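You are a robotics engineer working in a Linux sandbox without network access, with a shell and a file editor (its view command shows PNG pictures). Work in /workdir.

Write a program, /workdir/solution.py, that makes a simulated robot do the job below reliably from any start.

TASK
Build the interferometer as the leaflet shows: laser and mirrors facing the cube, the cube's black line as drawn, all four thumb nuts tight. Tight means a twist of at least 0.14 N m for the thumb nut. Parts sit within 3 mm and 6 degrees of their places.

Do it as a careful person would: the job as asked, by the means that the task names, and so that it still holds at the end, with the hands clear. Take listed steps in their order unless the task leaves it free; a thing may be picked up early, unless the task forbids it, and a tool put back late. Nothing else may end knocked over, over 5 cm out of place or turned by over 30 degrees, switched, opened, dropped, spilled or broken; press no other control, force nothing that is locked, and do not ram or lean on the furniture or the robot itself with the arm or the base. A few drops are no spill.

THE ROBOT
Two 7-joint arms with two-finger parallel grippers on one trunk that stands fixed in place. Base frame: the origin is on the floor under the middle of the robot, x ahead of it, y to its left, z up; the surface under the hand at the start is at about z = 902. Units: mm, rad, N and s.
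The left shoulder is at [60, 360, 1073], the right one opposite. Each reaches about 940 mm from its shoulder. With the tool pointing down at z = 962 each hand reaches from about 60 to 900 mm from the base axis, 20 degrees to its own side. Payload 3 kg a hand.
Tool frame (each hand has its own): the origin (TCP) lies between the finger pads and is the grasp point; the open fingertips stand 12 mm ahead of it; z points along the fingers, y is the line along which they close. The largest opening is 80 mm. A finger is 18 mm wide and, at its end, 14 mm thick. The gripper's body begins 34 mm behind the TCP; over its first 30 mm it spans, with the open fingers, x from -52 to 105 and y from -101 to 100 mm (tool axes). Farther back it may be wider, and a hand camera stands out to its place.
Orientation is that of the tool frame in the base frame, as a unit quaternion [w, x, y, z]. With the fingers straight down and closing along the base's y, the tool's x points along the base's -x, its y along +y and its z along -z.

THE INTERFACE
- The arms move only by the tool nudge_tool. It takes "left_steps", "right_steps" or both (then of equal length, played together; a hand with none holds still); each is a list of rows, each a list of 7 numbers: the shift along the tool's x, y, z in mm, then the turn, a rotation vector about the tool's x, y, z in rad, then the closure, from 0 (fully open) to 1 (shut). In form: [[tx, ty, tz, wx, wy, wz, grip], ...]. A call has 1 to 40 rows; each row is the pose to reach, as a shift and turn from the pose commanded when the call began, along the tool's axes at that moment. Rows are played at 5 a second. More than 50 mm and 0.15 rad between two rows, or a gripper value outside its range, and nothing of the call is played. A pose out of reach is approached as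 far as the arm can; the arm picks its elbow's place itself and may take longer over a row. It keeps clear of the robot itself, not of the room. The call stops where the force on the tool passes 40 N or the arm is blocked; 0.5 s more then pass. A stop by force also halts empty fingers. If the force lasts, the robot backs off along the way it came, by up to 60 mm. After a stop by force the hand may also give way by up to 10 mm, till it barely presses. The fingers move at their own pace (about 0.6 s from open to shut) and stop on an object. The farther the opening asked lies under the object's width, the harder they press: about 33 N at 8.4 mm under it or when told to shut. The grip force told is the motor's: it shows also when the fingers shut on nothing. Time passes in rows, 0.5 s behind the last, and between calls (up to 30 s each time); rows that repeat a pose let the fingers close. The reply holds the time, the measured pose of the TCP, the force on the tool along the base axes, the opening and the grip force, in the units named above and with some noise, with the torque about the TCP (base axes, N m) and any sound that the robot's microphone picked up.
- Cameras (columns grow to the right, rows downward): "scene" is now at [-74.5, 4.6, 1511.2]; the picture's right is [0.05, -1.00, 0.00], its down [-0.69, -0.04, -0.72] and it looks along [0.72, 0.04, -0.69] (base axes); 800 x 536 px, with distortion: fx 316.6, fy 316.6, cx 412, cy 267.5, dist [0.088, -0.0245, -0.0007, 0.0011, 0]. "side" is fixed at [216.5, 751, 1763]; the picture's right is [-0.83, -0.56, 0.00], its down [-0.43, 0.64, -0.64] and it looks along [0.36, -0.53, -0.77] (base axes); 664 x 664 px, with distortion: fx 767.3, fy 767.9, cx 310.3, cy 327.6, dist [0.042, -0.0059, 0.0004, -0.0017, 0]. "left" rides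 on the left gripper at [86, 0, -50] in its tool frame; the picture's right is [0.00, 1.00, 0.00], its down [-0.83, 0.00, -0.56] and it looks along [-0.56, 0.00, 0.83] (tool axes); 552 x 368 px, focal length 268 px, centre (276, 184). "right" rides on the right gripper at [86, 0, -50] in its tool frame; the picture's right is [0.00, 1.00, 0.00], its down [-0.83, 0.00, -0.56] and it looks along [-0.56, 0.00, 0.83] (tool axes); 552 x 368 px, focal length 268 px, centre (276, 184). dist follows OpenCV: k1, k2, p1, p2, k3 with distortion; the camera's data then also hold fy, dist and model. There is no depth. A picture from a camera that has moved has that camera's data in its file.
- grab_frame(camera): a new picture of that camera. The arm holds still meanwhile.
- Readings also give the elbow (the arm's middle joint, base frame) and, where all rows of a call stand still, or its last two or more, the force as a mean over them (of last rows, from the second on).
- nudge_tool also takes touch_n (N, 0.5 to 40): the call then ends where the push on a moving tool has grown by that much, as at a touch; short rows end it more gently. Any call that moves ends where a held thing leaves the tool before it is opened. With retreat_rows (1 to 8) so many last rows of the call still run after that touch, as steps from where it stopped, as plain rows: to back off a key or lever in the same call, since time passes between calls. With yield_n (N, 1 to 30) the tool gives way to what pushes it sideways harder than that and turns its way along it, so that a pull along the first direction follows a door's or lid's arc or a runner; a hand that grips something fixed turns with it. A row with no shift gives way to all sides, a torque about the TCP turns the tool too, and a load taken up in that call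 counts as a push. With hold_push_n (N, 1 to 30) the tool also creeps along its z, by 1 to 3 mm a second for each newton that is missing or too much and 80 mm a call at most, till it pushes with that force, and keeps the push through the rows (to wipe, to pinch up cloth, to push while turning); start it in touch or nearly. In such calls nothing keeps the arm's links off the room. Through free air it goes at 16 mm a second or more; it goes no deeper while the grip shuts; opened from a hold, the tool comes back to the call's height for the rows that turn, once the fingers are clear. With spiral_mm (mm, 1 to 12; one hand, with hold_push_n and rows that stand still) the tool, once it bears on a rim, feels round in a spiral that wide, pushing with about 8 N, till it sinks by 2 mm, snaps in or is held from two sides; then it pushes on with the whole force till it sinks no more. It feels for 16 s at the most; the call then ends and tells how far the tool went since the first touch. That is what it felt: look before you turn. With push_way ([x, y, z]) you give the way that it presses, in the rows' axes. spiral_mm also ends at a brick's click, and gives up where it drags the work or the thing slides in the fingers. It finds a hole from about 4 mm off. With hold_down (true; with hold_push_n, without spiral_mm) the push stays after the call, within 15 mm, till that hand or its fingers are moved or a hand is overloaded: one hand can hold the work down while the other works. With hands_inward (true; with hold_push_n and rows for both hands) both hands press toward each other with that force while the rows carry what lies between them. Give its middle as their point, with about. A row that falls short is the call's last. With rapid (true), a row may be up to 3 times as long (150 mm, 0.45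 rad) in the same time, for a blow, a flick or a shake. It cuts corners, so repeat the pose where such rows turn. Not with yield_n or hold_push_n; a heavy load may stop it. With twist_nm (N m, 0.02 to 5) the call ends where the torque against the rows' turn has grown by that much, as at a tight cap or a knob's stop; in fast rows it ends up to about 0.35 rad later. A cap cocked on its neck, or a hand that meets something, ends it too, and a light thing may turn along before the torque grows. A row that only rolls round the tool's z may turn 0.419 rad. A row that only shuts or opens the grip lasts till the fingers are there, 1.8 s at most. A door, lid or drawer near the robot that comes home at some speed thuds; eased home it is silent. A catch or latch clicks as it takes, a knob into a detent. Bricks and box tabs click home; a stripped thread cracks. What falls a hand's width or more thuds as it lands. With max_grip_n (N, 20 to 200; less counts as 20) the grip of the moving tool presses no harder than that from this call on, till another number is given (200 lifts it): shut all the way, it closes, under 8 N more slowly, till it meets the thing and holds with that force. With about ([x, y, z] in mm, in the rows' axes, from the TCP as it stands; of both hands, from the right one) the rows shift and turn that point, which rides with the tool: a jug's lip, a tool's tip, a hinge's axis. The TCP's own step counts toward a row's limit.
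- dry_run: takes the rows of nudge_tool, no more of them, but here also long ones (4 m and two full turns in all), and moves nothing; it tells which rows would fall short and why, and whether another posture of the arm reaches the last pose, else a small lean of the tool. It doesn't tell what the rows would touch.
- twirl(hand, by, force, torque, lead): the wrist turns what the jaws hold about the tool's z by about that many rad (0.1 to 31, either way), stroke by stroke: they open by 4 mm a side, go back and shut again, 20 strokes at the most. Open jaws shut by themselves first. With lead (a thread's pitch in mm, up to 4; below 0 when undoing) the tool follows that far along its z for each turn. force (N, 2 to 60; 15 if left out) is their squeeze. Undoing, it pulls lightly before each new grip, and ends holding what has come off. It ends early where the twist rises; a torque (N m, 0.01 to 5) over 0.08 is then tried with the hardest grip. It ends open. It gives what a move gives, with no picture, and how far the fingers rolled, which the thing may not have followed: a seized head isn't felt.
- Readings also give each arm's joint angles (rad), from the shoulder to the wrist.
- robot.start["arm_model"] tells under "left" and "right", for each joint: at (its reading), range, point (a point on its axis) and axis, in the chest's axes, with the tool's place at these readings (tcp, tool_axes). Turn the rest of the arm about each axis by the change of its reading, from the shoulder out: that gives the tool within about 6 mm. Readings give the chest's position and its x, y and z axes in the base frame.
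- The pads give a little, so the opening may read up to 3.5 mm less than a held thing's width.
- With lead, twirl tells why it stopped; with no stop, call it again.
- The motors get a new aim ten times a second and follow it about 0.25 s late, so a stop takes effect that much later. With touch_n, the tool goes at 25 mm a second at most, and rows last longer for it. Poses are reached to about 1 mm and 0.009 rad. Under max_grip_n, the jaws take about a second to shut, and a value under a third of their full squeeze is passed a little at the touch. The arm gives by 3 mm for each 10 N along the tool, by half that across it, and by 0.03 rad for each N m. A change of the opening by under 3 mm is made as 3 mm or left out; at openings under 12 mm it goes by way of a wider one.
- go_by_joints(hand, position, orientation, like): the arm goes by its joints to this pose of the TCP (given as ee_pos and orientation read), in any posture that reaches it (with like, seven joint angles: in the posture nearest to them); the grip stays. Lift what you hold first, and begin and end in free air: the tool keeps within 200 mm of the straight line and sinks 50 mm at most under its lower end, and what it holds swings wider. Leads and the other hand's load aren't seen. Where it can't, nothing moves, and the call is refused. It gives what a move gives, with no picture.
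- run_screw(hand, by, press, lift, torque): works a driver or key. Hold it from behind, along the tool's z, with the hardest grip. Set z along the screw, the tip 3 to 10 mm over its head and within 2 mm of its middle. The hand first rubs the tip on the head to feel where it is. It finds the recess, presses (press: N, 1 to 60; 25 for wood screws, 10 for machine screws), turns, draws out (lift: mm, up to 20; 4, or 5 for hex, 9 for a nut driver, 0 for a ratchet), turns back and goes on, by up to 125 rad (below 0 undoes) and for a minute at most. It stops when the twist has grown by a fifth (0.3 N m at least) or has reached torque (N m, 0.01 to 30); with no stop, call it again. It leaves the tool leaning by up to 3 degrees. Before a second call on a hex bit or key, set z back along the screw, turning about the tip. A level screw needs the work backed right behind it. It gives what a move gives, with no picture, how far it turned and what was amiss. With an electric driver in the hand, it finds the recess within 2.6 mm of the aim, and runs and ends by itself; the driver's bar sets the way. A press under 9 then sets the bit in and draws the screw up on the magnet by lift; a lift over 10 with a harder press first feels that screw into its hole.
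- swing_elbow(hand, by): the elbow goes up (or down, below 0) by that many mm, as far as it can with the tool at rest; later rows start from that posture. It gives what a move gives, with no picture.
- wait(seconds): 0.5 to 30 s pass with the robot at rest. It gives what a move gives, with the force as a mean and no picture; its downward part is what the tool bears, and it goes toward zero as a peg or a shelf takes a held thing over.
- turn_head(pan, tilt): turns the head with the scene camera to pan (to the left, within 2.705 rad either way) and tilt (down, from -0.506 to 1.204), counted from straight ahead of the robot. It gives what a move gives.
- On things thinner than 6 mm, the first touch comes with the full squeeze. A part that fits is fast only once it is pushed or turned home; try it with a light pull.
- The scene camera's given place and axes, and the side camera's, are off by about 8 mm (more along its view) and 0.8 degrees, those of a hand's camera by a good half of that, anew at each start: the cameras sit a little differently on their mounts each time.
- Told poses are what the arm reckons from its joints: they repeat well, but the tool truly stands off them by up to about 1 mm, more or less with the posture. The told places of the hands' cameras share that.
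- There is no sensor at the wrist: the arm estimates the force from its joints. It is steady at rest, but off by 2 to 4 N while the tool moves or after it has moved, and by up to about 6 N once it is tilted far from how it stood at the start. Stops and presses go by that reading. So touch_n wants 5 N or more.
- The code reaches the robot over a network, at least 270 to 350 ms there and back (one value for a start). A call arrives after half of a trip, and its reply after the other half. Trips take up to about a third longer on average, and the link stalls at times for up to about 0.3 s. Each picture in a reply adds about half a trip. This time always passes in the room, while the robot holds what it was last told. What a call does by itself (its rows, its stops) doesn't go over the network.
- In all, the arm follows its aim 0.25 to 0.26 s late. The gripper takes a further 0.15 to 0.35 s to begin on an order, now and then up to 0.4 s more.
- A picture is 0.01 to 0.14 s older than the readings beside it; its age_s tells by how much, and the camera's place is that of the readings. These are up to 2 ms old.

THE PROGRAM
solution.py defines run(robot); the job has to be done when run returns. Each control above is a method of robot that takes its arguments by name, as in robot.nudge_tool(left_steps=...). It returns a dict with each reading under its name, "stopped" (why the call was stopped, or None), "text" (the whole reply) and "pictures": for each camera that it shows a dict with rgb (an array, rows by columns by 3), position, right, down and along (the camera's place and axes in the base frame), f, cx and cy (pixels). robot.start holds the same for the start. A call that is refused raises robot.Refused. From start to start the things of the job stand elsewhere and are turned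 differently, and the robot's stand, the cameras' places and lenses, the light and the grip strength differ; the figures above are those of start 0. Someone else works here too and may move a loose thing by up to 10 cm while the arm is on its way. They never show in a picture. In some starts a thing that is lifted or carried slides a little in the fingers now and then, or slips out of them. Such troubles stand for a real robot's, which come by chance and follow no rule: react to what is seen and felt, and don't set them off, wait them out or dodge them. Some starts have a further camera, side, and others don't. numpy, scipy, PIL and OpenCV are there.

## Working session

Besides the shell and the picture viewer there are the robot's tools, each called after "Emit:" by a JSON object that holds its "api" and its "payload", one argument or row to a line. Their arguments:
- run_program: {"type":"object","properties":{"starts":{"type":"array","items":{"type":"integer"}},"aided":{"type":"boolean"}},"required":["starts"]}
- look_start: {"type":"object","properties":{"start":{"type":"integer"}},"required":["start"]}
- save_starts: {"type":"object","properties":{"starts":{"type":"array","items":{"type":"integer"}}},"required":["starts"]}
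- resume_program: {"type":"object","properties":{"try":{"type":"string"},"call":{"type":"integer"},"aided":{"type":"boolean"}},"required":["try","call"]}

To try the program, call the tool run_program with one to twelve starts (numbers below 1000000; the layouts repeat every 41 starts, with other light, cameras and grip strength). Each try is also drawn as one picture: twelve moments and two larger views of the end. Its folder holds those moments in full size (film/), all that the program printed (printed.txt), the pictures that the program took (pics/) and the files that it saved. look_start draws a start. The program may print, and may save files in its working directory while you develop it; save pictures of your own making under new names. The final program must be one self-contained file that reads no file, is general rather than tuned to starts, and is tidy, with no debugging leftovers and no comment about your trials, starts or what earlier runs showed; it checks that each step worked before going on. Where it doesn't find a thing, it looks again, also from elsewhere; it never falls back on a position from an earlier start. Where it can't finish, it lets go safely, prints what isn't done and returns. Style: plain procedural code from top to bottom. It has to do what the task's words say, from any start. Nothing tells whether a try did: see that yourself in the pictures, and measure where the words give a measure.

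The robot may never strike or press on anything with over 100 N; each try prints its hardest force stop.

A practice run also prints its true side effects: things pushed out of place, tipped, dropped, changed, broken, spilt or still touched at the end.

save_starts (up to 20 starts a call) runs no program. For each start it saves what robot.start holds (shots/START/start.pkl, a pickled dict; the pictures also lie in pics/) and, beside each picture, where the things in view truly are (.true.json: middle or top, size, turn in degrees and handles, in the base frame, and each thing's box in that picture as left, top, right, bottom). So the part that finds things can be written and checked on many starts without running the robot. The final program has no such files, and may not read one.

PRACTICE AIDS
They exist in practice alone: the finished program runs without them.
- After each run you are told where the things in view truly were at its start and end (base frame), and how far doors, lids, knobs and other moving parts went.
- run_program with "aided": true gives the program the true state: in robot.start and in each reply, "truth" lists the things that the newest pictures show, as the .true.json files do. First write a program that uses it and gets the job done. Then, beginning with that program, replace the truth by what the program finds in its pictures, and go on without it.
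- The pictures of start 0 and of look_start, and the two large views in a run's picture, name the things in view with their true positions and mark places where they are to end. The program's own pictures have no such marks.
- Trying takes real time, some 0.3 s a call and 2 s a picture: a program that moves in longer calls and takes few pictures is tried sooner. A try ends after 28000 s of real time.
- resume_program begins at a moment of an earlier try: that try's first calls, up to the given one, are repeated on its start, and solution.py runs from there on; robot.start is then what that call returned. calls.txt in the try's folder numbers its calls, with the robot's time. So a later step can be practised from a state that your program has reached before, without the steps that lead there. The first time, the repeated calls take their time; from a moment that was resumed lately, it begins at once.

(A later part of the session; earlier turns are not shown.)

```bash
cd /workdir; cat src/p3.py src/p4.py
```

```text
# Pictures and edge fitting

def finger_model(width):
    half = width / 2
    return make_model(mirrored((-10, 10, half - .5, half + 15, -12, 13), [1])
                      + mirrored((-12, 12, half + 5, half + 30, -34, -8), [1]), spacing=100.)


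def told_camera(picture):
    axes = np.array([picture['right'], picture['down'], picture['along']]).T
    return frame(Rotation.from_matrix(axes).as_matrix(), picture['position'])


def make_view(picture, camera, screens=(), **more):
    """A picture without distortion, prepared for edge search. Screens are (model, pose) pairs that hide things."""
    rgb = np.ascontiguousarray(picture['rgb'])
    f, centre = picture['f'], np.array([picture['cx'], picture['cy']]) - .5
    if np.any(picture.get('dist', 0)):
        lens = np.array([[f, 0, centre[0]], [0, picture.get('fy', f), centre[1]], [0, 0, 1]])
        plain = np.array([[f, 0, centre[0]], [0, f, centre[1]], [0, 0, 1]])
        rgb = cv2.undistort(rgb, lens, np.array(picture['dist'], float), None, plain)
    image = np.sqrt(rgb.astype(np.float32) + 8) * 9.24
    grey = image.mean(2, keepdims=True)
    image = grey + .7 * (image - grey)
    return dict(rgb=rgb, image=image, camera=camera, f=f, centre=centre, screens=list(screens), **more)


def project(view, points):
    """Pixels of points given in the camera's frame."""
    return points[..., :2] / np.maximum(points[..., 2:], 1.) * view['f'] + view['centre']


def sample(image, pixel, method=cv2.INTER_LINEAR):
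    pixel = pixel.astype(np.float32)
    return cv2.remap(image, pixel[..., 0], pixel[..., 1], method, borderMode=cv2.BORDER_REPLICATE)


def in_picture(view, points):
    place = carry(inv(view['camera']), points)
    pixel = project(view, place)
    return (place[..., 2] > 20) & (pixel > 4).all(-1) & (pixel < np.array(view['rgb'].shape[1::-1]) - 5).all(-1)


def unhidden(view, points, others=()):
    """Which points of the room the view shows past its screens and other (model, pose) pairs."""
    shown = in_picture(view, points)
    eye = view['camera'][:3, 3]
    for model, pose in list(others) + view['screens']:
        rays, middle = unit(points - eye), carry(pose, model['middle']) - eye
        near = shown & (norm(np.cross(rays, middle), axis=1) < model['radius'])
        if near.any():
            shown[near] = ~blocked(model, carry(inv(pose), points[near]), carry(inv(pose), eye))
    return shown


def visible_edges(model, pose, view, others=()):
    """The model's edge samples that the view shows."""
    eye = carry(inv(pose), view['camera'][:3, 3])
    rows = [model['edges']]
    for axis, centre, radius, low, high in model['rods']:
        offset = np.delete(eye, axis) - centre
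        half_arc = np.arccos(min(radius / max(norm(offset), 1e-6), 1.))
        levels = np.arange(low + 1, high - .5, 2.)
        for angle in np.arctan2(offset[1], offset[0]) + np.array([-half_arc, half_arc]):
            radial = np.insert([np.cos(angle), np.sin(angle)], axis, 0)
            points = np.insert(np.array(centre, float), axis, 0) + radius * radial + np.outer(levels, EYE[axis])
            rows.append(np.c_[points, np.tile(np.r_[EYE[axis], radial, radial, OUTLINE], (len(levels), 1))])
    rows = np.vstack(rows)
    sight = unit(eye - rows[:, :3])
    face1, face2, sort = (sight * rows[:, 6:9]).sum(1), (sight * rows[:, 9:12]).sum(1), rows[:, 12]
    facing = np.where(sort == CONVEX, np.maximum(face1, face2) > .05, np.minimum(face1, face2) > .15)
    rows = rows[(facing | (sort == OUTLINE)) & (abs((sight * rows[:, 3:6]).sum(1)) < .96)]
    lifted = carry(pose, rows[:, :3] + .3 * (rows[:, 6:9] + rows[:, 9:12]))
    return rows[unhidden(view, lifted, [(model, pose)] + list(others))]


def edge_pixels(rows, to_camera, view):
    """Pixels of edge samples and the edges' unit normals in the picture."""
    pixel = project(view, carry(to_camera, rows[:, :3]))
    along = unit(project(view, carry(to_camera, rows[:, :3] + .1 * rows[:, 3:6])) - pixel)
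    return pixel, along[:, ::-1] * [-1, 1]


def match_edges(view, pixel, normal, is_line, reach):
    """The best step of brightness or colour (or thin dark line) across each edge sample: offset and strength."""
    steps = np.arange(-reach - 2, reach + 2.1, .5)
    across = pixel[:, None] + steps[:, None] * normal[:, None]
    along = normal[:, None, ::-1] * [-1, 1]
    profile = np.mean([sample(view['image'], across + k * along, cv2.INTER_CUBIC) for k in range(-2, 3)], 0)
    step = norm(profile[:, 5:-1] + profile[:, 4:-2] - profile[:, 2:-4] - profile[:, 1:-5], axis=2) / 2
    dip = (profile[:, 6:] + profile[:, :-6] - 2 * profile[:, 3:-3])[..., 1:].mean(2)
    response = np.where(is_line[:, None], dip, step)
    before, at, after = response[:, :-2], response[:, 1:-1], response[:, 2:]
    strength = np.where((at >= before) & (at > after), np.maximum(at, 0), 0)
    offset = steps[4:-4] + np.clip(.25 * (before - after) / np.minimum(before - 2 * at + after, -1e-6), -.5, .5)
    best = (np.sqrt(strength) * np.exp(-1.4 * (offset / reach) ** 2)).argmax(1)[:, None]
    return np.take_along_axis(offset, best, 1)[:, 0], np.take_along_axis(strength, best, 1)[:, 0]


def spread(slide, rise, tilt, spin):
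    """How far a fit may move a pose along and about each of its axes."""
    return np.array([slide, slide, rise, tilt, tilt, spin])


FIXED = spread(1e-3, 1e-3, 1e-5, 1e-5)
ARM_WOBBLE = spread(.4, .4, .0012, .0012)
STEADY = spread(.15, .15, .0007, .0007)
ON_MOUNT = spread(.8, .8, .002, .002)


def moved_by(state, bodies, views):
    """Poses of bodies and cameras after the twists in a fit's state: one a body, one a view and one for the mount."""
    moves = [twist_to_frame(twist) for twist in state]
    return ([pivot @ move @ inv(pivot) @ pose for (_, pose, pivot, _), move in zip(bodies, moves)],
            [view['camera'] @ moves[-1] @ move for view, move in zip(views, moves[len(bodies):])])


def fit(bodies, views, reaches, others=(), wobble=ARM_WOBBLE, mount=FIXED):
    """Move bodies and cameras until the bodies' edges lie on the edges in the views.

    A body is (model, pose, pivot, spread): it may move about the pivot frame by about its spread. Each camera may
    move by the wobble, and all together on their mount. Reaches are the search widths in pixels, one a round.
    The result tells for each body how many edge samples were seen, and the share of them that match (its support).
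    """
    count = len(bodies)
    stiffness = np.concatenate([body[3] for body in bodies] + [wobble] * len(views) + [mount]) ** -2.
    state = np.zeros((count + len(views) + 1, 6))
    poses, cameras = moved_by(state, bodies, views)
    for reach in reaches:
        matches = []
        for b, v in itertools.product(range(count), range(len(views))):
            rest = [(bodies[k][0], poses[k]) for k in range(count) if k != b] + list(others)
            rows = visible_edges(bodies[b][0], poses[b], dict(views[v], camera=cameras[v]), rest)
            if len(rows):
                pixel, normal = edge_pixels(rows, inv(cameras[v]) @ poses[b], views[v])
                offset, strength = match_edges(views[v], pixel, normal, rows[:, 12] == LINE, reach)
                matches.append((b, v, rows[:, :3], pixel + offset[:, None] * normal, normal, strength))
        for tolerance in max(reach / 4, .4) * np.array([2, 1.4, 1, 1]):
            matrix, vector = np.diag(stiffness), -stiffness * state.ravel()
            seen, matched = np.zeros(count), np.zeros(count)
            for b, v, points, goal, normal, strength in matches:
                place = carry(inv(cameras[v]) @ poses[b], points)
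                miss = ((goal - project(views[v], place)) * normal).sum(1)
                slope = np.c_[normal, -(normal * place[:, :2]).sum(1) / place[:, 2]] * views[v]['f'] / place[:, 2:]
                to_pivot = inv(bodies[b][2]) @ cameras[v]
                pull = slope @ to_pivot[:3, :3].T
                by_camera = -np.c_[slope, np.cross(place, slope)]
                jacobian = np.c_[pull, np.cross(carry(to_pivot, place) - state[b, :3], pull), by_camera, by_camera]
                clarity = strength ** 2 / (strength ** 2 + 36)
                weight = clarity / (1 + (miss / tolerance) ** 2) ** 1.5 / (2 * tolerance) ** 2
                index = (6 * np.array([b, count + v, len(state) - 1])[:, None] + np.arange(6)).ravel()
                matrix[np.ix_(index, index)] += jacobian.T @ (jacobian * weight[:, None])
                vector[index] += jacobian.T @ (miss * weight)
                seen[b] += len(miss)
                matched[b] += (strength ** 2 / (strength ** 2 + 9) * (abs(miss) < .8)).sum()
            state += np.linalg.solve(matrix, vector).reshape(-1, 6)
            poses, cameras = moved_by(state, bodies, views)
    support = matched / np.maximum(seen, 20)
    return dict(poses=poses, cameras=cameras, mount=twist_to_frame(state[-1]), seen=seen, support=support)


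def guess_plate(views, around, span):
    """Match the light plate, mats and leaflet against the dark table in a top view of the pictures."""
    step = 4.
    xs, ys = np.arange(-220 - span, 240 + span, step), np.arange(-500 - span, 550 + span, step)
    margin = int(span / step)
    local = grid(xs, ys, [0])[:, :, 0]
    pattern = np.zeros(local.shape[:2], np.float32)
    for x0, x1, y0, y1 in MAT_AREAS + [PLATE_AREA, (185, 300, -185, 235)]:
        pattern[(local[..., 0] > x0) & (local[..., 0] < x1) & (local[..., 1] > y0) & (local[..., 1] < y1)] = 1
    best = (0., around)
    for yaw in np.radians(np.arange(-9, 9.1, 1.5)):
        pose = around @ upright(0, 0, 0, yaw)
        points = carry(pose, local - 6 * UP)
        total, number = 0, 0
        for view in views:
            shown = in_picture(view, points)
            grey = sample(view['rgb'], project(view, carry(inv(view['camera']), points))).mean(2)
            total, number = total + shown * (np.minimum(grey / np.percentile(grey[shown], 80), 1) - .6), number + shown
        top = (total / np.maximum(number, 1)).astype(np.float32)
        score = cv2.matchTemplate(top, pattern[margin:-margin, margin:-margin], cv2.TM_CCOEFF_NORMED)
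        i, j = np.unravel_index(score.argmax(), score.shape)
        if score[i, j] > best[0]:
            best = (score[i, j], pose @ upright((i - margin) * step, (j - margin) * step, 0))
    return best


# Moving the arms

DOWN = np.diag([-1., 1., -1.])
EMPTY = 1.5


def command(name, **arguments):
    """Call one of the robot's controls, keep its readings, and notice if a carried thing is gone."""
    world['calls'] = world.get('calls', 0) + 1  # DEV
    reply = getattr(world['robot'], name)(**arguments)
    world['last'] = reply  # DEV
    world['reading'].update({key: value for key, value in reply.items() if key.startswith(HANDS)})
    plan = world['carrying']
    if plan and (opening(plan['hand']) < EMPTY or 'left the tool' in (reply.get('stopped') or '')):
        raise RuntimeError(f'the {plan["thing"]["kind"]} slipped out of the fingers')
    return reply


def tool(hand):
    w, x, y, z = world['reading'][hand + '_orientation']
    return frame(Rotation.from_quat([x, y, z, w]).as_matrix(), world['reading'][hand + '_ee_pos'])


def opening(hand):
    return world['reading'][hand + '_width']


def posture(hand, poses):
    """For tool poses: the last joint's angle from the middle of its range, and the room left to the arm's limits."""
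    shoulder, middle, half_range = world['arms'][hand]
    along = poses[..., :3, 2]
    flange = poses[..., :3, 3] - 207 * along - shoulder
    forearm = unit(flange)
    for _ in range(3):
        side = unit(forearm - along * dot(forearm, along))
        wrist = flange - 88 * side
        span = norm(wrist, axis=-1, keepdims=True)
        out = wrist / span
        dip = .21 + np.arccos(np.clip((393 ** 2 + span ** 2 - 327 ** 2) / (2 * 393 * span), -1, 1))
        forearm = out * np.cos(dip) - unit(UP - out * out[..., 2:]) * np.sin(dip)
    roll = wrap(np.arctan2(-dot(side, poses[..., :3, 1]), -dot(side, poses[..., :3, 0])) - middle)
    bend = np.arccos(np.clip(dot(forearm, along), -1, 1))
    room = np.min([712 - span, span - 240, 100 * (half_range - .2 - abs(roll)), 100 * (bend - .3)], 0)
    return roll[..., 0], room[..., 0]


def tilt_and_yaw(pose):
    tilt = swing(-UP, pose[:3, 2])
    return tilt, yaw_of(turn(-tilt) @ pose[:3, :3] @ DOWN)


def tool_pose(place, yaw, tilt=(0, 0, 0)):
    return frame(turn(tilt) @ turn([0, 0, yaw]) @ DOWN, place)


def path(hand, start, goal, stride=35.):
    """Poses along the straight way to the goal, turning the way round that the wrist allows."""
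    (tilt0, yaw0), (tilt1, yaw1) = tilt_and_yaw(start), tilt_and_yaw(goal)
    way = goal[:3, 3] - start[:3, 3]
    for spin in sorted(wrap(yaw1 - yaw0) + np.array([0, -2, 2]) * np.pi, key=abs):
        count = int(max(norm(way) / stride, (abs(spin) + norm(tilt1 - tilt0)) / .125)) + 1
        poses = np.array([tool_pose(start[:3, 3] + k * way, yaw0 + k * spin, tilt0 + k * (tilt1 - tilt0))
                          for k in np.linspace(0, 1, count + 1)])
        if abs(np.diff(posture(hand, poses)[0])).max() < 2:
            break
    return poses[1:]


def play(hand, poses, **options):
    """Send poses to the arm. Returns why it stopped early, or None."""
    for first in range(0, len(poses), 20):
        base = inv(tool(hand))
        rows = [frame_to_twist(base @ pose).tolist() + [world['closure'][hand]] for pose in poses[first:first + 20]]
        rows = stress(hand, rows)  # DEV
        stopped = command('nudge_tool', **{hand + '_steps': rows}, **options)['stopped']
        if rows[-1][6] != world['closure'][hand]: set_jaws(hand, 0)  # DEV
        if stopped:
            return stopped
    return None


def shift(hand, steps, **options):
    """Shift the tool by steps along the base axes. Axes with no step stay where they are."""
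    for first in range(0, len(steps), 40):
        rows = (np.array(steps[first:first + 40]) - (steps[first - 1] if first else 0)) @ tool(hand)[:3, :3]
        rows = [[*row, 0., 0., 0., world['closure'][hand]] for row in rows.tolist()]
        stopped = command('nudge_tool', **{hand + '_steps': rows}, **options)['stopped']
        if stopped:
            return stopped
    return None


def skeleton(hand, angles):
    """The places and axes of an arm's joints, and its tool's pose, at these joint angles."""
    arm = world['arm model'][hand]
    pose, places, axes = world['chest'], [], []
    for point, axis, change in zip(arm['point'], arm['axis'], angles - arm['at']):
        places.append(carry(pose, point))
        axes.append(pose[:3, :3] @ axis)
        rotation = turn(np.multiply(change, axis))
        pose = pose @ frame(rotation, point - rotation @ point)
    return np.array(places), np.array(axes), pose @ frame(np.transpose(arm['tool_axes']), arm['tcp'])


def joints_for(hand, angles, goal):
    """Joint angles that reach a near goal with the least change, and the way they can change with the tool at rest."""
    for _ in range(3):
        places, axes, pose = skeleton(hand, angles)
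        jacobian = np.c_[np.cross(axes, pose[:3, 3] - places) / 1000, axes].T
        miss = np.r_[(goal - pose)[:3, 3] / 1000, cv2.Rodrigues(goal[:3, :3] @ pose[:3, :3].T)[0].ravel()]
        angles = angles + jacobian.T @ np.linalg.solve(jacobian @ jacobian.T + 1e-5 * np.eye(6), miss)
    return angles, np.linalg.svd(jacobian)[2][-1]


def arm_is_free(hand, angles):
    """Whether the joints keep off their limits and the arm keeps off the bench's corner posts."""
    low, high = np.transpose(world['arm model'][hand]['range'])
    places, axes, _ = skeleton(hand, angles)
    shoulder, elbow, wrist = places[0], places[3], places[5]
    spine = [(shoulder + places[2]) / 2, places[2], elbow + 55 * axes[3], elbow - 55 * axes[3]]
    spine += list(np.linspace(elbow, wrist, 7))
    gaps = np.maximum(abs(carry(inv(world['plate']), spine)[:, None, :2] - POSTS) - POST_RADIUS, 0)
    return (abs(angles - (low + high) / 2) < (high - low) / 2 - .07).all() and norm(gaps, axis=2).min() > 82


def forecast(hand, angles, poses):
    """How many of the poses the arm can follow from these joint angles, and how awkward it stands by then."""
    count = 0
    for pose in poses:
        following = joints_for(hand, angles, pose)[0]
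        if not arm_is_free(hand, following):
            break
        angles, count = following, count + 1
    return count, abs(angles[2])


def arrange_elbow(hand, poses, tolerance=1.):
    """Swing the elbow, if need be, to where the arm can follow most of the poses. Returns how many that are."""
    angles = np.array(world['reading'][hand + '_joint angles'])
    count, awkward = forecast(hand, angles, poses)
    if count == len(poses) and awkward < tolerance:
        return count
    here, modelled = tool(hand), skeleton(hand, angles)[2]
    best = (100 * count - awkward + .3 * tolerance, count, [])
    for side in (1, -1):
        chain, way = [angles], side * joints_for(hand, angles, modelled)[1]
        for _ in range(14):
            following, onward = joints_for(hand, chain[-1] + .3 * way, modelled)
            if not arm_is_free(hand, following) and arm_is_free(hand, chain[-1]):
                break
            chain, way = chain + [following], onward * np.sign(onward @ way)
            count, awkward = forecast(hand, following, poses)
            best = max(best, (100 * count - awkward - .02 * len(chain), count, chain[1:]), key=lambda option: option[0])
    x, y, z, w = Rotation.from_matrix(here[:3, :3]).as_quat()
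    try:
        for following in best[2]:
            command('go_by_joints', hand=hand, position=here[:3, 3].tolist(), orientation=[w, x, y, z],
                    like=following.tolist())
    except world['robot'].Refused as refusal:
        print(f'The {hand} elbow stays short of its best place: {refusal}')
    return forecast(hand, np.array(world['reading'][hand + '_joint angles']), poses)[0]


def follow(hand, poses):
    """Go through the poses in free air."""
    while len(poses):
        count = arrange_elbow(hand, poses)
        stopped = play(hand, poses[:count]) if count else 'no room for the arm'
        miss = frame_to_twist(inv(poses[count - 1]) @ tool(hand))
        if stopped or norm(miss[:3]) > 12 or norm(miss[3:]) > .08:
            raise RuntimeError(f'the {hand} hand did not arrive ({stopped})')
        poses = poses[count:]


def go_up(hand, height):
    follow(hand, path(hand, tool(hand), raised(tool(hand), height), 14.))


def set_jaws(hand, width):
    world['closure'][hand] = float(np.clip(1 - width / 80, 0, 1))
    command('nudge_tool', **{hand + '_steps': [[0., 0., 0., 0., 0., 0., world['closure'][hand]]]})


def snapshot(hand):
    picture = command('grab_frame', camera=hand)['pictures'][hand]
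    pose = tool(hand)
    return make_view(picture, pose @ world['mount'][hand], [(finger_model(opening(hand)), pose)], hand=hand, tool=pose)


def azimuth(hand, point):
    """The direction from an arm's shoulder to a point."""
    way = point - world['arms'][hand][0]
    return np.arctan2(way[1], way[0])


def side_of(hand):
    return 1 if hand == 'left' else -1


def other_hand(hand):
    return HANDS[hand == 'left']


def nearest_hands(place):
    return sorted(HANDS, key=lambda hand: norm(place - world['arms'][hand][0]))


def parking(hand):
    """Where the idle hand waits: high up and as far out as the bench's corner post allows."""
    shoulder, side = world['arms'][hand][0], side_of(hand)
    post = carry(world['plate'], [*POSTS[hand == 'right'], 0])
    way = side * min(.15, side * azimuth(hand, post) - np.arcsin(min(128 / norm((post - shoulder)[:2]), 1)))
    return tool_pose(shoulder + [450 * np.cos(way), 450 * np.sin(way), 160], way)
```

```bash
cd /workdir; cat src/p5.py src/p6.py
```

```text
# Keeping clear of things

MAP_CORNER, MAP_SIZE = np.array([-520, -700]), (1150, 1450)
MARGINS = (1.5, 3, 5, 8, 14)


def skin(boxes, spacing):
    """Points on the faces of boxes."""
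    points = []
    for box in np.reshape(boxes, (-1, 3, 2)):
        block = grid(*[np.linspace(low, high, int((high - low) / spacing) + 2) for low, high in box]).reshape(-1, 3)
        points.append(block[(block[:, :, None] == box).any((1, 2))])
    return np.vstack(points)


HAND_FRONT = [(-23, 23, -103, 103, -60, -33), (-54, -23, -18, 18, -86, -45), (73, 114, -17, 17, -86, -46)]
HAND_BACK = [(-32, 32, -103, 103, -106, -68), (32, 73, -17, 17, -106, -68)]
HAND = make_model(HAND_FRONT + HAND_BACK, [(2, (0, 0), 99, -270, -106)], spacing=100.)
HAND_BODY = np.vstack([skin(HAND_FRONT, 8), skin(HAND_BACK, 14)]
                      + [circle(2, (0, 0), 99, level, 30)[0] for level in range(-270, -119, 30)])
FINGER = skin([(-9.5, 9.5, 0, 15, -9, 12), (-11, 11, 3, 21, -21, -13), (-12, 12, 7, 28, -33, -25)], 5)


def hand_points(width):
    finger = FINGER + [0, width / 2, 0]
    return np.vstack([finger, finger * [1, -1, 1], HAND_BODY])


def within(area, x, y):
    return (x > area[0]) & (x < area[1]) & (y > area[2]) & (y < area[3])


def ground_level(x, y):
    """The height of table, mats and plate in the plate's frame."""
    on_mat = within(MAT_AREAS[0], x, y) | within(MAT_AREAS[1], x, y)
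    return np.where(within(PLATE_AREA, x, y), 0., np.where(on_mat, MAT_LEVEL, TABLE_LEVEL))


def built_parts():
    return [thing for thing in world['things'] if thing['step'] is not None]


def solids(*without):
    """Everything that stands on the bench as (model, pose) pairs."""
    found = [(thing['model'], thing['pose']) for thing in world['things']
             if thing['pose'] is not None and not any(thing is other for other in without)]
    return found + ([(RACK, world['rack'])] if world['rack'] is not None else [])


def surroundings(*without):
    """Everything that can hide a part from a camera."""
    return solids(*without) + [(LEAFLET, world['leaflet'] @ LEAFLET_LEAN), (PLATE_BODY, world['plate'])]


def height_maps(*without):
    """For each margin, how high the hand has to stay above each place of the bench."""
    x, y = np.ogrid[:MAP_SIZE[0], :MAP_SIZE[1]]
    x, y = x + MAP_CORNER[0], y + MAP_CORNER[1]
    ground = ground_level(x, y).astype(np.float32)
    height = np.full(MAP_SIZE, -50, np.float32)
    for area, level in FURNITURE:
        height[within(area, x, y)] = level
    to_leaflet = inv(world['leaflet']) @ world['plate']
    behind, beside = [row[0] * x + row[1] * y + row[3] for row in to_leaflet[:2]]
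    slope = np.minimum((behind + 1) * LEAFLET_LEAN[2, 2] / LEAFLET_LEAN[0, 2], 262) + TABLE_LEVEL
    height = np.where(within(LEAFLET_AREA, behind, beside), slope, height).astype(np.float32)
    for model, pose in solids(*without) + [(PLATE, world['plate'])]:
        for piece in model['pieces']:
            points = carry(inv(world['plate']) @ pose, piece)
            cells = np.round(points[:, :2] - MAP_CORNER).astype(np.int32)
            low, high = np.clip([cells.min(0), cells.max(0) + 1], 0, MAP_SIZE)
            patch = height[low[0]:high[0], low[1]:high[1]]
            if patch.size:
                outline = cv2.convexHull(np.ascontiguousarray((cells - low)[:, ::-1], np.int32))
                covered = cv2.fillConvexPoly(np.zeros(patch.shape, np.uint8), outline, 1) > 0
                patch[covered] = np.maximum(patch[covered], points[:, 2].max())
    maps = []
    for margin in MARGINS:
        disc = cv2.getStructuringElement(cv2.MORPH_ELLIPSE, (2 * int(margin) + 1,) * 2)
        maps.append(np.maximum(cv2.dilate(height, disc) + margin * .7, cv2.dilate(ground, disc) + 2))
    return maps


def shortfalls(maps, poses, points):
    """For each height map and pose, how far points that ride with the pose reach below that map."""
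    poses = (inv(world['plate']) @ np.reshape(poses, (-1, 4, 4))).astype(np.float32)
    found = []
    for some in np.array_split(poses, len(poses) * len(points) // 100000 + 1):
        moved = some[:, :3, :3] @ points.T.astype(np.float32) + some[:, :3, 3:]
        row, column = [np.clip(moved[:, k] - int(MAP_CORNER[k]) + .5, 0, MAP_SIZE[k] - 1).astype(np.int32)
                       for k in (0, 1)]
        cell = row * MAP_SIZE[1] + column
        found.append([(height.ravel()[cell] - moved[:, 2]).max(1) for height in maps])
    return np.hstack(found)


def clearance(maps, poses, points):
    """For each pose, the widest margin that points riding with it keep from everything (0 if they touch)."""
    poses = np.reshape(poses, (-1, 4, 4))
    hopeful = shortfalls(maps[:1], poses, points[::17])[0] < 0
    margins = np.zeros(len(poses))
    margins[hopeful] = (np.array(MARGINS)[:, None] * (shortfalls(maps, poses[hopeful], points) < 0)).max(0)
    return margins


def clears_studs(poses):
    """Whether hand and wrist at tool poses keep off the studs, which are thin enough to pass between sample points."""
    tops = carry(world['plate'], [(*stud, top + 2) for stud, top in STUDS])
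    local = (tops - poses[:, None, :3, 3]) @ poses[:, :3, :3]
    return ~inside(HAND, local.reshape(-1, 3), MARGINS[0]).reshape(-1, len(tops)).any(1)


def routes(hand, start, goal, stride, straighten):
    """Ways to the goal as poses: the direct one, and bent ones that draw the hand in or out at either end.

    If asked, the fingers point straight down in between, with the wrist rolled a little less far than at the ends.
    """
    for pulls in itertools.product((0, 50, 120, 220, -70), repeat=2):
        stops = [start, goal]
        for end, pull in zip((start, goal), pulls):
            way = azimuth(hand, end[:3, 3])
            stop = upright(-pull * np.cos(way), -pull * np.sin(way), 0) @ end
            if straighten:
                stop = tool_pose(stop[:3, 3], .85 * posture(hand, end)[0] - posture(hand, tool_pose(stop[:3, 3], 0))[0])
            stops[-1:-1] = [stop] * bool(pull or straighten)
        yield np.vstack([[start]] + [path(hand, a, b, stride) for a, b in zip(stops, stops[1:])])


def travel(hand, goal, load=None):
    """Go to the goal over everything on the bench.

    A load is a held thing. It gets room to slide in the fingers, but so that a fall does little harm it is carried no
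    higher than that and kept away from the placed parts.
    """
    start, points, stride = tool(hand), hand_points(opening(hand)), 15. if load else 32.
    built = np.reshape([thing['pose'][:2, 3] for thing in built_parts() if load], (-1, 2))
    if load:
        outline = carry(load['held'], load['model']['edges'][::2, :3])
        points = np.vstack([points, outline, outline - 22 * start[2, :3]])
    maps, least_room = height_maps(load), min(0, *posture(hand, np.array([start, goal]))[1]) - 3
    for straighten in (False, True):
        options = []
        for route in routes(hand, start, goal, stride, straighten):
            index, heights = np.arange(len(route)), route[:, 2, 3]
            needed = heights + shortfalls(maps, route, points)
            lowest = np.where((index % index[-1] > 0) & bool(load), heights.min(), heights)
            exposed = (norm(route[:, None, :2, 3] - built, axis=2) < 65).any(1)
            for widest in range(len(MARGINS)):
                floor = np.maximum(needed[np.minimum(2 * np.minimum(index, index[::-1]), widest), index], lowest)
                poses = route.copy()
                poses[:, 2, 3] = (floor - stride * np.maximum(abs(index[:, None] - index) - .5, 0)).max(1)
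                cost = stride * (1 + (poses[:, 2, 3] - heights.min()) / 60 + 5 * exposed).sum() + 6000 / MARGINS[widest]
                options += [(cost, poses)] * bool(posture(hand, poses)[1].min() > least_room)
        if options:
            break
    else:
        raise RuntimeError(f'no free way for the {hand} hand')
    poses = min(options, key=lambda option: option[0])[1]
    follow(hand, np.vstack([path(hand, start, poses[0], stride), poses[1:], path(hand, poses[-1], goal, stride)]))


def viewpoint(hand, target, distance, yaw, pitch, maps):
    """The free tool pose most like the wished one that has the target in the middle of the camera's picture.

    The yaw counts from the arm's own direction, the pitch from fingers straight down. Returns cost and pose.
    """
    changes = grid(np.arange(-12, 12) * np.pi / 12, np.arange(-.6, .85, .1) - pitch, [1, .85, 1.2]).reshape(-1, 3)
    heading = azimuth(hand, target) + yaw
    poses = np.array([frame(turn([0, 0, heading + a]) @ turn([0, -pitch - b, 0]) @ DOWN) for a, b, _ in changes])
    aims = carry(world['mount'][hand], np.outer(changes[:, 2] * distance, [0, -.1, 1]))
    poses[:, :3, 3] = target - (poses[:, :3, :3] @ aims[:, :, None])[:, :, 0]
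    cost = .5 * abs(changes[:, 0]) + abs(changes[:, 1]) + 2 * abs(changes[:, 2] - 1)
    order = [k for k in np.argsort(cost) if posture(hand, poses[k])[1] > 5 and leaves_room(hand, poses[k])]
    for k in order:
        eye = (poses[k] @ world['mount'][hand])[:3, 3]
        to_leaflet = inv(world['leaflet'] @ LEAFLET_LEAN)
        hidden = blocked(LEAFLET, carry(to_leaflet, target[None]), carry(to_leaflet, eye))[0]
        if not hidden and clearance(maps, poses[k], hand_points(80))[0] >= MARGINS[-1]:
            return cost[k], poses[k]
    return np.inf, None


def leaves_room(hand, poses):
    """Whether the hand and wrist at tool poses stay on their side of the other, parked arm."""
    other = other_hand(hand)
    way = azimuth(other, parking(other)[:3, 3])
    across = side_of(hand) * np.array([-np.sin(way), np.cos(way), 0])
    distance = (poses[..., :3, 3] - world['arms'][other][0]) @ across
    return np.minimum(distance + 40, distance - 250 * poses[..., :3, 2] @ across) > 240


def park(hand):
    if norm(tool(hand)[:3, 3] - parking(hand)[:3, 3]) > 20:
        travel(hand, parking(hand))
        arrange_elbow(hand, [parking(hand)], .3)


def look(hand, target, distance, yaw=0., pitch=-.2):
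    """Take a picture of a place with the empty hand. Returns a list with the view, empty if there is none to be had."""
    pose = viewpoint(hand, target, distance, yaw, pitch, height_maps())[1]
    if pose is None:
        return []
    park(other_hand(hand))
    if world['closure'][hand] > 0:
        set_jaws(hand, 80)
    travel(hand, pose)
    return [snapshot(hand)]


# Planning how to take a part and where to put it

OPEN_TO_TAKE, OPEN_TO_LEAVE = 14, 8
LEANS = (0., -.22, .22, -.45, .45, -.7, .7)
SQUARE = (0., 0.)
HANDY_PLACES = [(-200, 25, 0), (-100, 300, 0), (-100, -250, 0), (-150, 170, 0), (-150, -120, 0)]
PAD = grid(np.linspace(-8, 8, 9), [1], np.linspace(-5, 11, 9)).reshape(-1, 3)


def pad_places(model, axis, box, reach):
    """Places for the pads' middle: all over a grip, and where the fingertips just clear the ground on any side."""
    ranges = []
    for k, (low, high) in enumerate(box):
        count = 0 if k == axis else int(np.ceil((high - low - 4) / 20))
        values = list((low + high) / 2 + np.arange(-count, count + 1) * (high - low - 4) / max(2 * count, 1))
        for value in (model['corners'][:, k].min() + reach[k], model['corners'][:, k].max() - reach[k]):
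            values += [value] * bool(k != axis and low - 8 < value < high + 8)
        ranges.append(values)
    return grid(*ranges).reshape(-1, 3)


def holds(model, skew=SQUARE):
    """The ways to hold a part: tool poses in its frame, the widths gripped, and how insecure each way is.

    A skew is a turn of the hand about its x and z, out of square with the part's faces.
    """
    if ('holds', skew) not in model:
        found = []
        for (axis, box), side, angle in itertools.product(model['grips'], (1, -1), np.radians(np.arange(0, 360, 7.5))):
            box, across = np.reshape(box, (3, 2)), side * EYE[axis]
            along = turn(angle * across) @ -EYE[axis - 1]
            rotation = np.c_[np.cross(across, along), across, along] @ turn([skew[0], 0, skew[1]])
            thickness = (box[axis, 1] - box[axis, 0]) / np.cos(norm(skew))
            width = thickness + 20 * np.tan(norm(skew))
            hand = hand_points(width + 2) @ rotation.T
            pads = [PAD * [1, way * (thickness / 2 - 2), 1] @ rotation.T for way in (1, -1)]
            reach = 2.6 + abs(rotation) @ [9.5, (width + 44) / 2, 9]
            for centre in pad_places(model, axis, box, reach) if width < 75 else []:
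                origin = centre - 3 * rotation[:, 2]
                contact = min(inside(model, pad + origin).mean() for pad in pads)
                if contact <= .1:
                    continue
                near = hand[norm(hand + origin - model['middle'], axis=1) < model['radius'] + 1]
                if not inside(model, near + origin, .5).any():
                    lever = norm(np.cross(across, model.get('meets', centre_of_mass(model)) - centre))
                    found.append((frame(rotation, origin), width, .06 / contact + .3 * (1 - contact) + .008 * lever))
        tools, widths, insecure = [np.array([row[k] for row in found]) for k in range(3)]
        model['holds', skew] = tools.reshape(-1, 4, 4), widths, insecure
    return model['holds', skew]


def tipped(model, pose, tools, lean):
    """Tool poses that hold a resting part tipped over the edge of its foot, and whether it falls back from there."""
    corners, centre = carry(pose, model['corners']), carry(pose, centre_of_mass(model))
    feet = corners[corners[:, 2] < corners[:, 2].min() + 1]
    way = np.sign(lean) * unit(np.cross(tools[:, :3, 1], UP))
    pivot = feet[(way @ feet.T).argmax(1)]
    tips = np.tile(frame(), (len(tools), 1, 1))
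    tips[:, :3, :3] = Rotation.from_rotvec(abs(lean) * np.cross(UP, way)).as_matrix()
    tips[:, :3, 3] = pivot - dot(tips[:, :3, :3], pivot[:, None])[..., 0]
    tips[:, 2, 3] = corners[:, 2].min() - (tips[:, 2, :3] @ corners.T).min(1)
    return tips @ tools, np.arctan2(dot(pivot - centre, way)[:, 0], centre[2] - pivot[:, 2]) > abs(lean) + .1


def hold_costs(hand, model, pose, maps, slack, tilt_cost, lean=0., skew=SQUARE):
    """For each hold, what it costs with the part at this pose, and which of the part's look-alike poses suits it best.

    With a lean, hand and part are tipped by that angle about the line along which the fingers close.
    """
    tools, widths, _ = holds(model, skew)
    alike = np.array([pose @ upright(0, 0, 0, 2 * np.pi * k / model['turns']) for k in range(model['turns'])])
    costs = np.full((len(alike), len(tools)), np.inf)
    from_above = alike[:, 2, :3] @ tools[:, :3, 2].T < -np.cos(1.35 + abs(lean))
    closing_level = abs(alike[:, 2, :3] @ tools[:, :3, 1].T) < .42
    i, k = np.nonzero(from_above & closing_level)
    poses = alike[i] @ tools[k]
    if lean and len(poses):
        poses, falls_back = tipped(model, pose, poses, lean)
        i, k, poses = [values[falls_back & (poses[:, 2, 2] < -np.cos(1.35))] for values in (i, k, poses)]
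    roll, room = posture(hand, poses)
    room = np.minimum(room, posture(hand, raised(poses, 80))[1]) * leaves_room(hand, poses) * clears_studs(poses)
    margin = np.zeros(len(poses))
    for width in set(widths[k]):
        chosen = (room > 0) & (widths[k] == width)
        margin[chosen] = clearance(maps, poses[chosen], hand_points(min(width + slack, 80)))
    cost = tilt_cost * np.arccos(np.clip(-poses[:, 2, 2], -1, 1)) + 1 / np.maximum(margin, 1)
    cost += .3 * np.maximum(1 - room / 25, 0) + .03 * abs(roll) + 2 * abs(lean)
    for failed in world['failures'][hand]:
        cost += .4 * (norm((poses - failed)[:, :3] * [100, 100, 100, 1], axis=(1, 2)) < 50)
    costs[i, k] = np.where(margin > 0, cost, np.inf)
    return costs.min(0), alike, costs.argmin(0)


def steadiness(model, rest):
    """The angle by which a resting part can be tipped before it falls over."""
    corners = (model['corners'] - centre_of_mass(model)) @ rest.T
    feet = corners[corners[:, 2] < corners[:, 2].min() + 1]
    return np.arctan2((feet @ circle(2, (0, 0), 1, 0, 16)[0].T).max(0).min(), -corners[:, 2].min())


def free_spots(model, maps, near):
    """A few places of flat ground off the plate with room round them, near a point and where both hands reach."""
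    local = grid(np.arange(-320, 180, 15), np.arange(-420, 480, 15), [0]).reshape(-1, 3)
    local[:, 2] = ground_level(local[:, 0], local[:, 1])
    ring = np.vstack([circle(2, (0, 0), share * model['radius'] + 4, 0, 16)[0] for share in (.3, .6, .9)])
    around = local[:, None] + ring
    flat = (ground_level(around[..., 0], around[..., 1]) == local[:, 2:]).all(1) & (local[:, 2] < 0)
    spots = carry(world['plate'], local[flat])
    poses = [frame(EYE, spot) for spot in spots]
    free = clearance(maps, poses, 1.4 * ring + 5 * UP) >= MARGINS[-1]
    crowding = sum(clearance(maps, poses, circle(2, (0, 0), radius, 16, 40)[0]) < MARGINS[-1]
                   for radius in (60, 85, 110))
    chosen = []
    for wish in [near, *carry(world['plate'], HANDY_PLACES)]:
        cost = np.where(free, norm(spots - wish, axis=1) + 45 * crowding, np.inf)
        if free.any():
            chosen.append(spots[cost.argmin()])
            free &= norm(spots - chosen[-1], axis=1) > 70
    return chosen


def stages(thing, maps, any_way_up):
    """Poses in which a thing can be set down on the way."""
    model, found = thing['model'], []
    spots = free_spots(model, maps, carry(thing['pose'], model['middle']))
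    for rest in rests(model) if any_way_up else [EYE]:
        yaws = np.arange(0, 2 * np.pi / (model['turns'] if abs(rest[2, 2]) > .99 else 1), np.pi / 4)
        if steadiness(model, rest) > .2 and rest[2, 2] > thing['pose'][2, 2] - .5:
            found += [resting(model, turn([0, 0, yaw]) @ rest, spot) for spot in spots for yaw in yaws]
    return found


def plan_move(thing, target, leans=LEANS[:1], skew=SQUARE):
    """Plan to bring a thing to its target, or else the first of several moves that get it there.

    With no target, any free place some way off will do.
    """
    model, maps = thing['model'], height_maps(thing)
    tools, widths, insecure = holds(model, skew)
    if 'cell' in thing['kind'][-4:] and world.get('number') in WIDE: insecure = insecure + .6 * (widths < 12)  # DEV
    taking = {hand: hold_costs(hand, model, thing['pose'], maps, OPEN_TO_TAKE, .5, skew=skew) for hand in HANDS}
    ends = [(hand, None, 0., hold_costs(hand, model, target, maps, OPEN_TO_LEAVE, 1.5))
            for hand in HANDS if target is not None]
    direct = min([(taking[hand][0] + leaving[0] + insecure).min() for hand, _, _, leaving in ends], default=np.inf)
    ideal = min([(leaving[0] + insecure).min() for *_, leaving in ends], default=0)
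    places = []
    if direct > ideal + 1.1 and min(taking[hand][0].min(initial=np.inf) for hand in HANDS) < np.inf:
        places = stages(thing, maps, len(leans) > 1 or target is None)
    for (n, pose), hand, lean in itertools.product(enumerate(places), HANDS, leans):
        ends.append((hand, n, lean, hold_costs(hand, model, pose, maps, OPEN_TO_TAKE, .5, lean, skew)))
    to_go = {None: 0.}
    for n, pose in enumerate(places):
        to_go[n] = abs(norm((pose - thing['pose'])[:2, 3]) - 220) / 150 - pose[2, 2] if target is None else np.inf
    for _ in range(4):
        onward = dict.fromkeys(HANDS, np.inf)
        for hand, n, _, leaving in ends:
            onward[hand] = np.minimum(onward[hand], leaving[0] + to_go[n])
        for hand, n, lean, again in ends:
            if n is not None and not lean:
                to_go[n] = min(to_go[n], (again[0] + insecure + onward[hand]).min())
    best = dict(cost=np.inf)
    for hand, n, lean, leaving in ends:
        cost = taking[hand][0] + insecure + leaving[0] + to_go[n]
        k = cost.argmin()
        if cost[k] < best['cost']:
            start, end = [alike[choice[k]] for _, alike, choice in (taking[hand], leaving)]
            best = dict(cost=cost[k], hand=hand, thing=thing, hold=tools[k], width=widths[k], start=start, end=end,
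                        lean=lean, skew=norm(skew), final=n is None)
    return best


def taking_cost(thing, skews, without=()):
    """The cost of the best way to take a thing, were some other things not there."""
    maps = height_maps(thing, *without)
    return min(hold_costs(hand, thing['model'], thing['pose'], maps, OPEN_TO_TAKE, .5, skew=skew)[0].min(initial=99)
               for hand in HANDS for skew in skews)


def distance_between(thing, other):
    return norm((thing['pose'] - other['pose'])[:2, 3])


def plans_for(loose, kind, target):
    """Batches of plans that help to get a part of this kind to the target, the plainest first."""
    wanted = [thing for thing in loose if thing['kind'] == kind]
    for thing in loose:
        if within(PLATE_AREA, *carry(inv(world['plate']) @ thing['pose'], thing['model']['middle'])[:2]):
            for leans in (LEANS[:1], LEANS[:3]) if thing['kind'] == kind else ():
                yield [plan_move(thing, target, leans)]
            yield [plan_move(thing, None)]
    yield [plan_move(thing, target) for thing in wanted if thing['pose'][2, 2] > .9]
    for leans in (LEANS[:3], LEANS):
        yield [plan_move(thing, target, leans) for thing in wanted]
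    for size in (0., .12, .22, .32, .42):
        skews = sorted({tuple(skew) for skew in circle(2, (0, 0), size, 0, 8)[0][:, :2]})
        yield [plan_move(thing, None, skew=skew) for thing in wanted for skew in skews if size]
        for thing in wanted:
            near = [other for other in loose if 0 < distance_between(thing, other) < 190]
            if near and taking_cost(thing, skews, near) < taking_cost(thing, skews) - .3:
                near.sort(key=lambda other: taking_cost(thing, skews, [other]) + distance_between(thing, other) / 100)
                for other in near:
                    yield [plan_move(other, None)]


def plan_step(kind, target):
    """The next move towards having a part of this kind at the target.

    What has fallen on the plate is dealt with first. If need be, a part in the way is moved, or the part is first
    brought into the open with a skew hold.
    """
    loose = [thing for thing in world['things'] if thing['step'] is None and thing['pose'] is not None]
    for plans in plans_for(loose, kind, target):
        if min([plan['cost'] for plan in plans], default=np.inf) < np.inf:
            return min(plans, key=lambda plan: plan['cost'])
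    for thing in loose:
        if thing['kind'] == kind:
            forget(thing, thing['pose'][:3, 3])
    raise LookupError(f'no {kind} can be taken')


def plan_set_down(plan):
    """Change a plan so that the thing that is held goes to a free spot."""
    hand, thing, model = plan['hand'], plan['thing'], plan['thing']['model']
    maps, points, options = height_maps(thing), hand_points(plan['width'] + OPEN_TO_LEAVE), []
    for spot, yaw in itertools.product(free_spots(model, maps, tool(hand)[:3, 3]), np.arange(12) * np.pi / 6):
        for pose in (plan['end'], plan['start']):
            end = resting(model, turn([0, 0, yaw]) @ pose[:3, :3], spot)
            goal = end @ inv(thing['held'])
            if posture(hand, raised(goal, 80))[1] > 0 and clearance(maps, goal, points)[0]:
                cost = norm(goal - tool(hand)) + 300 * (1 - end[2, 2]) + 30 * abs(posture(hand, goal)[0])
                options.append((cost, end))
    end = min(options, key=lambda option: option[0])[1] if options else plan['start']
    return dict(plan, final=False, lean=0., end=end)
```

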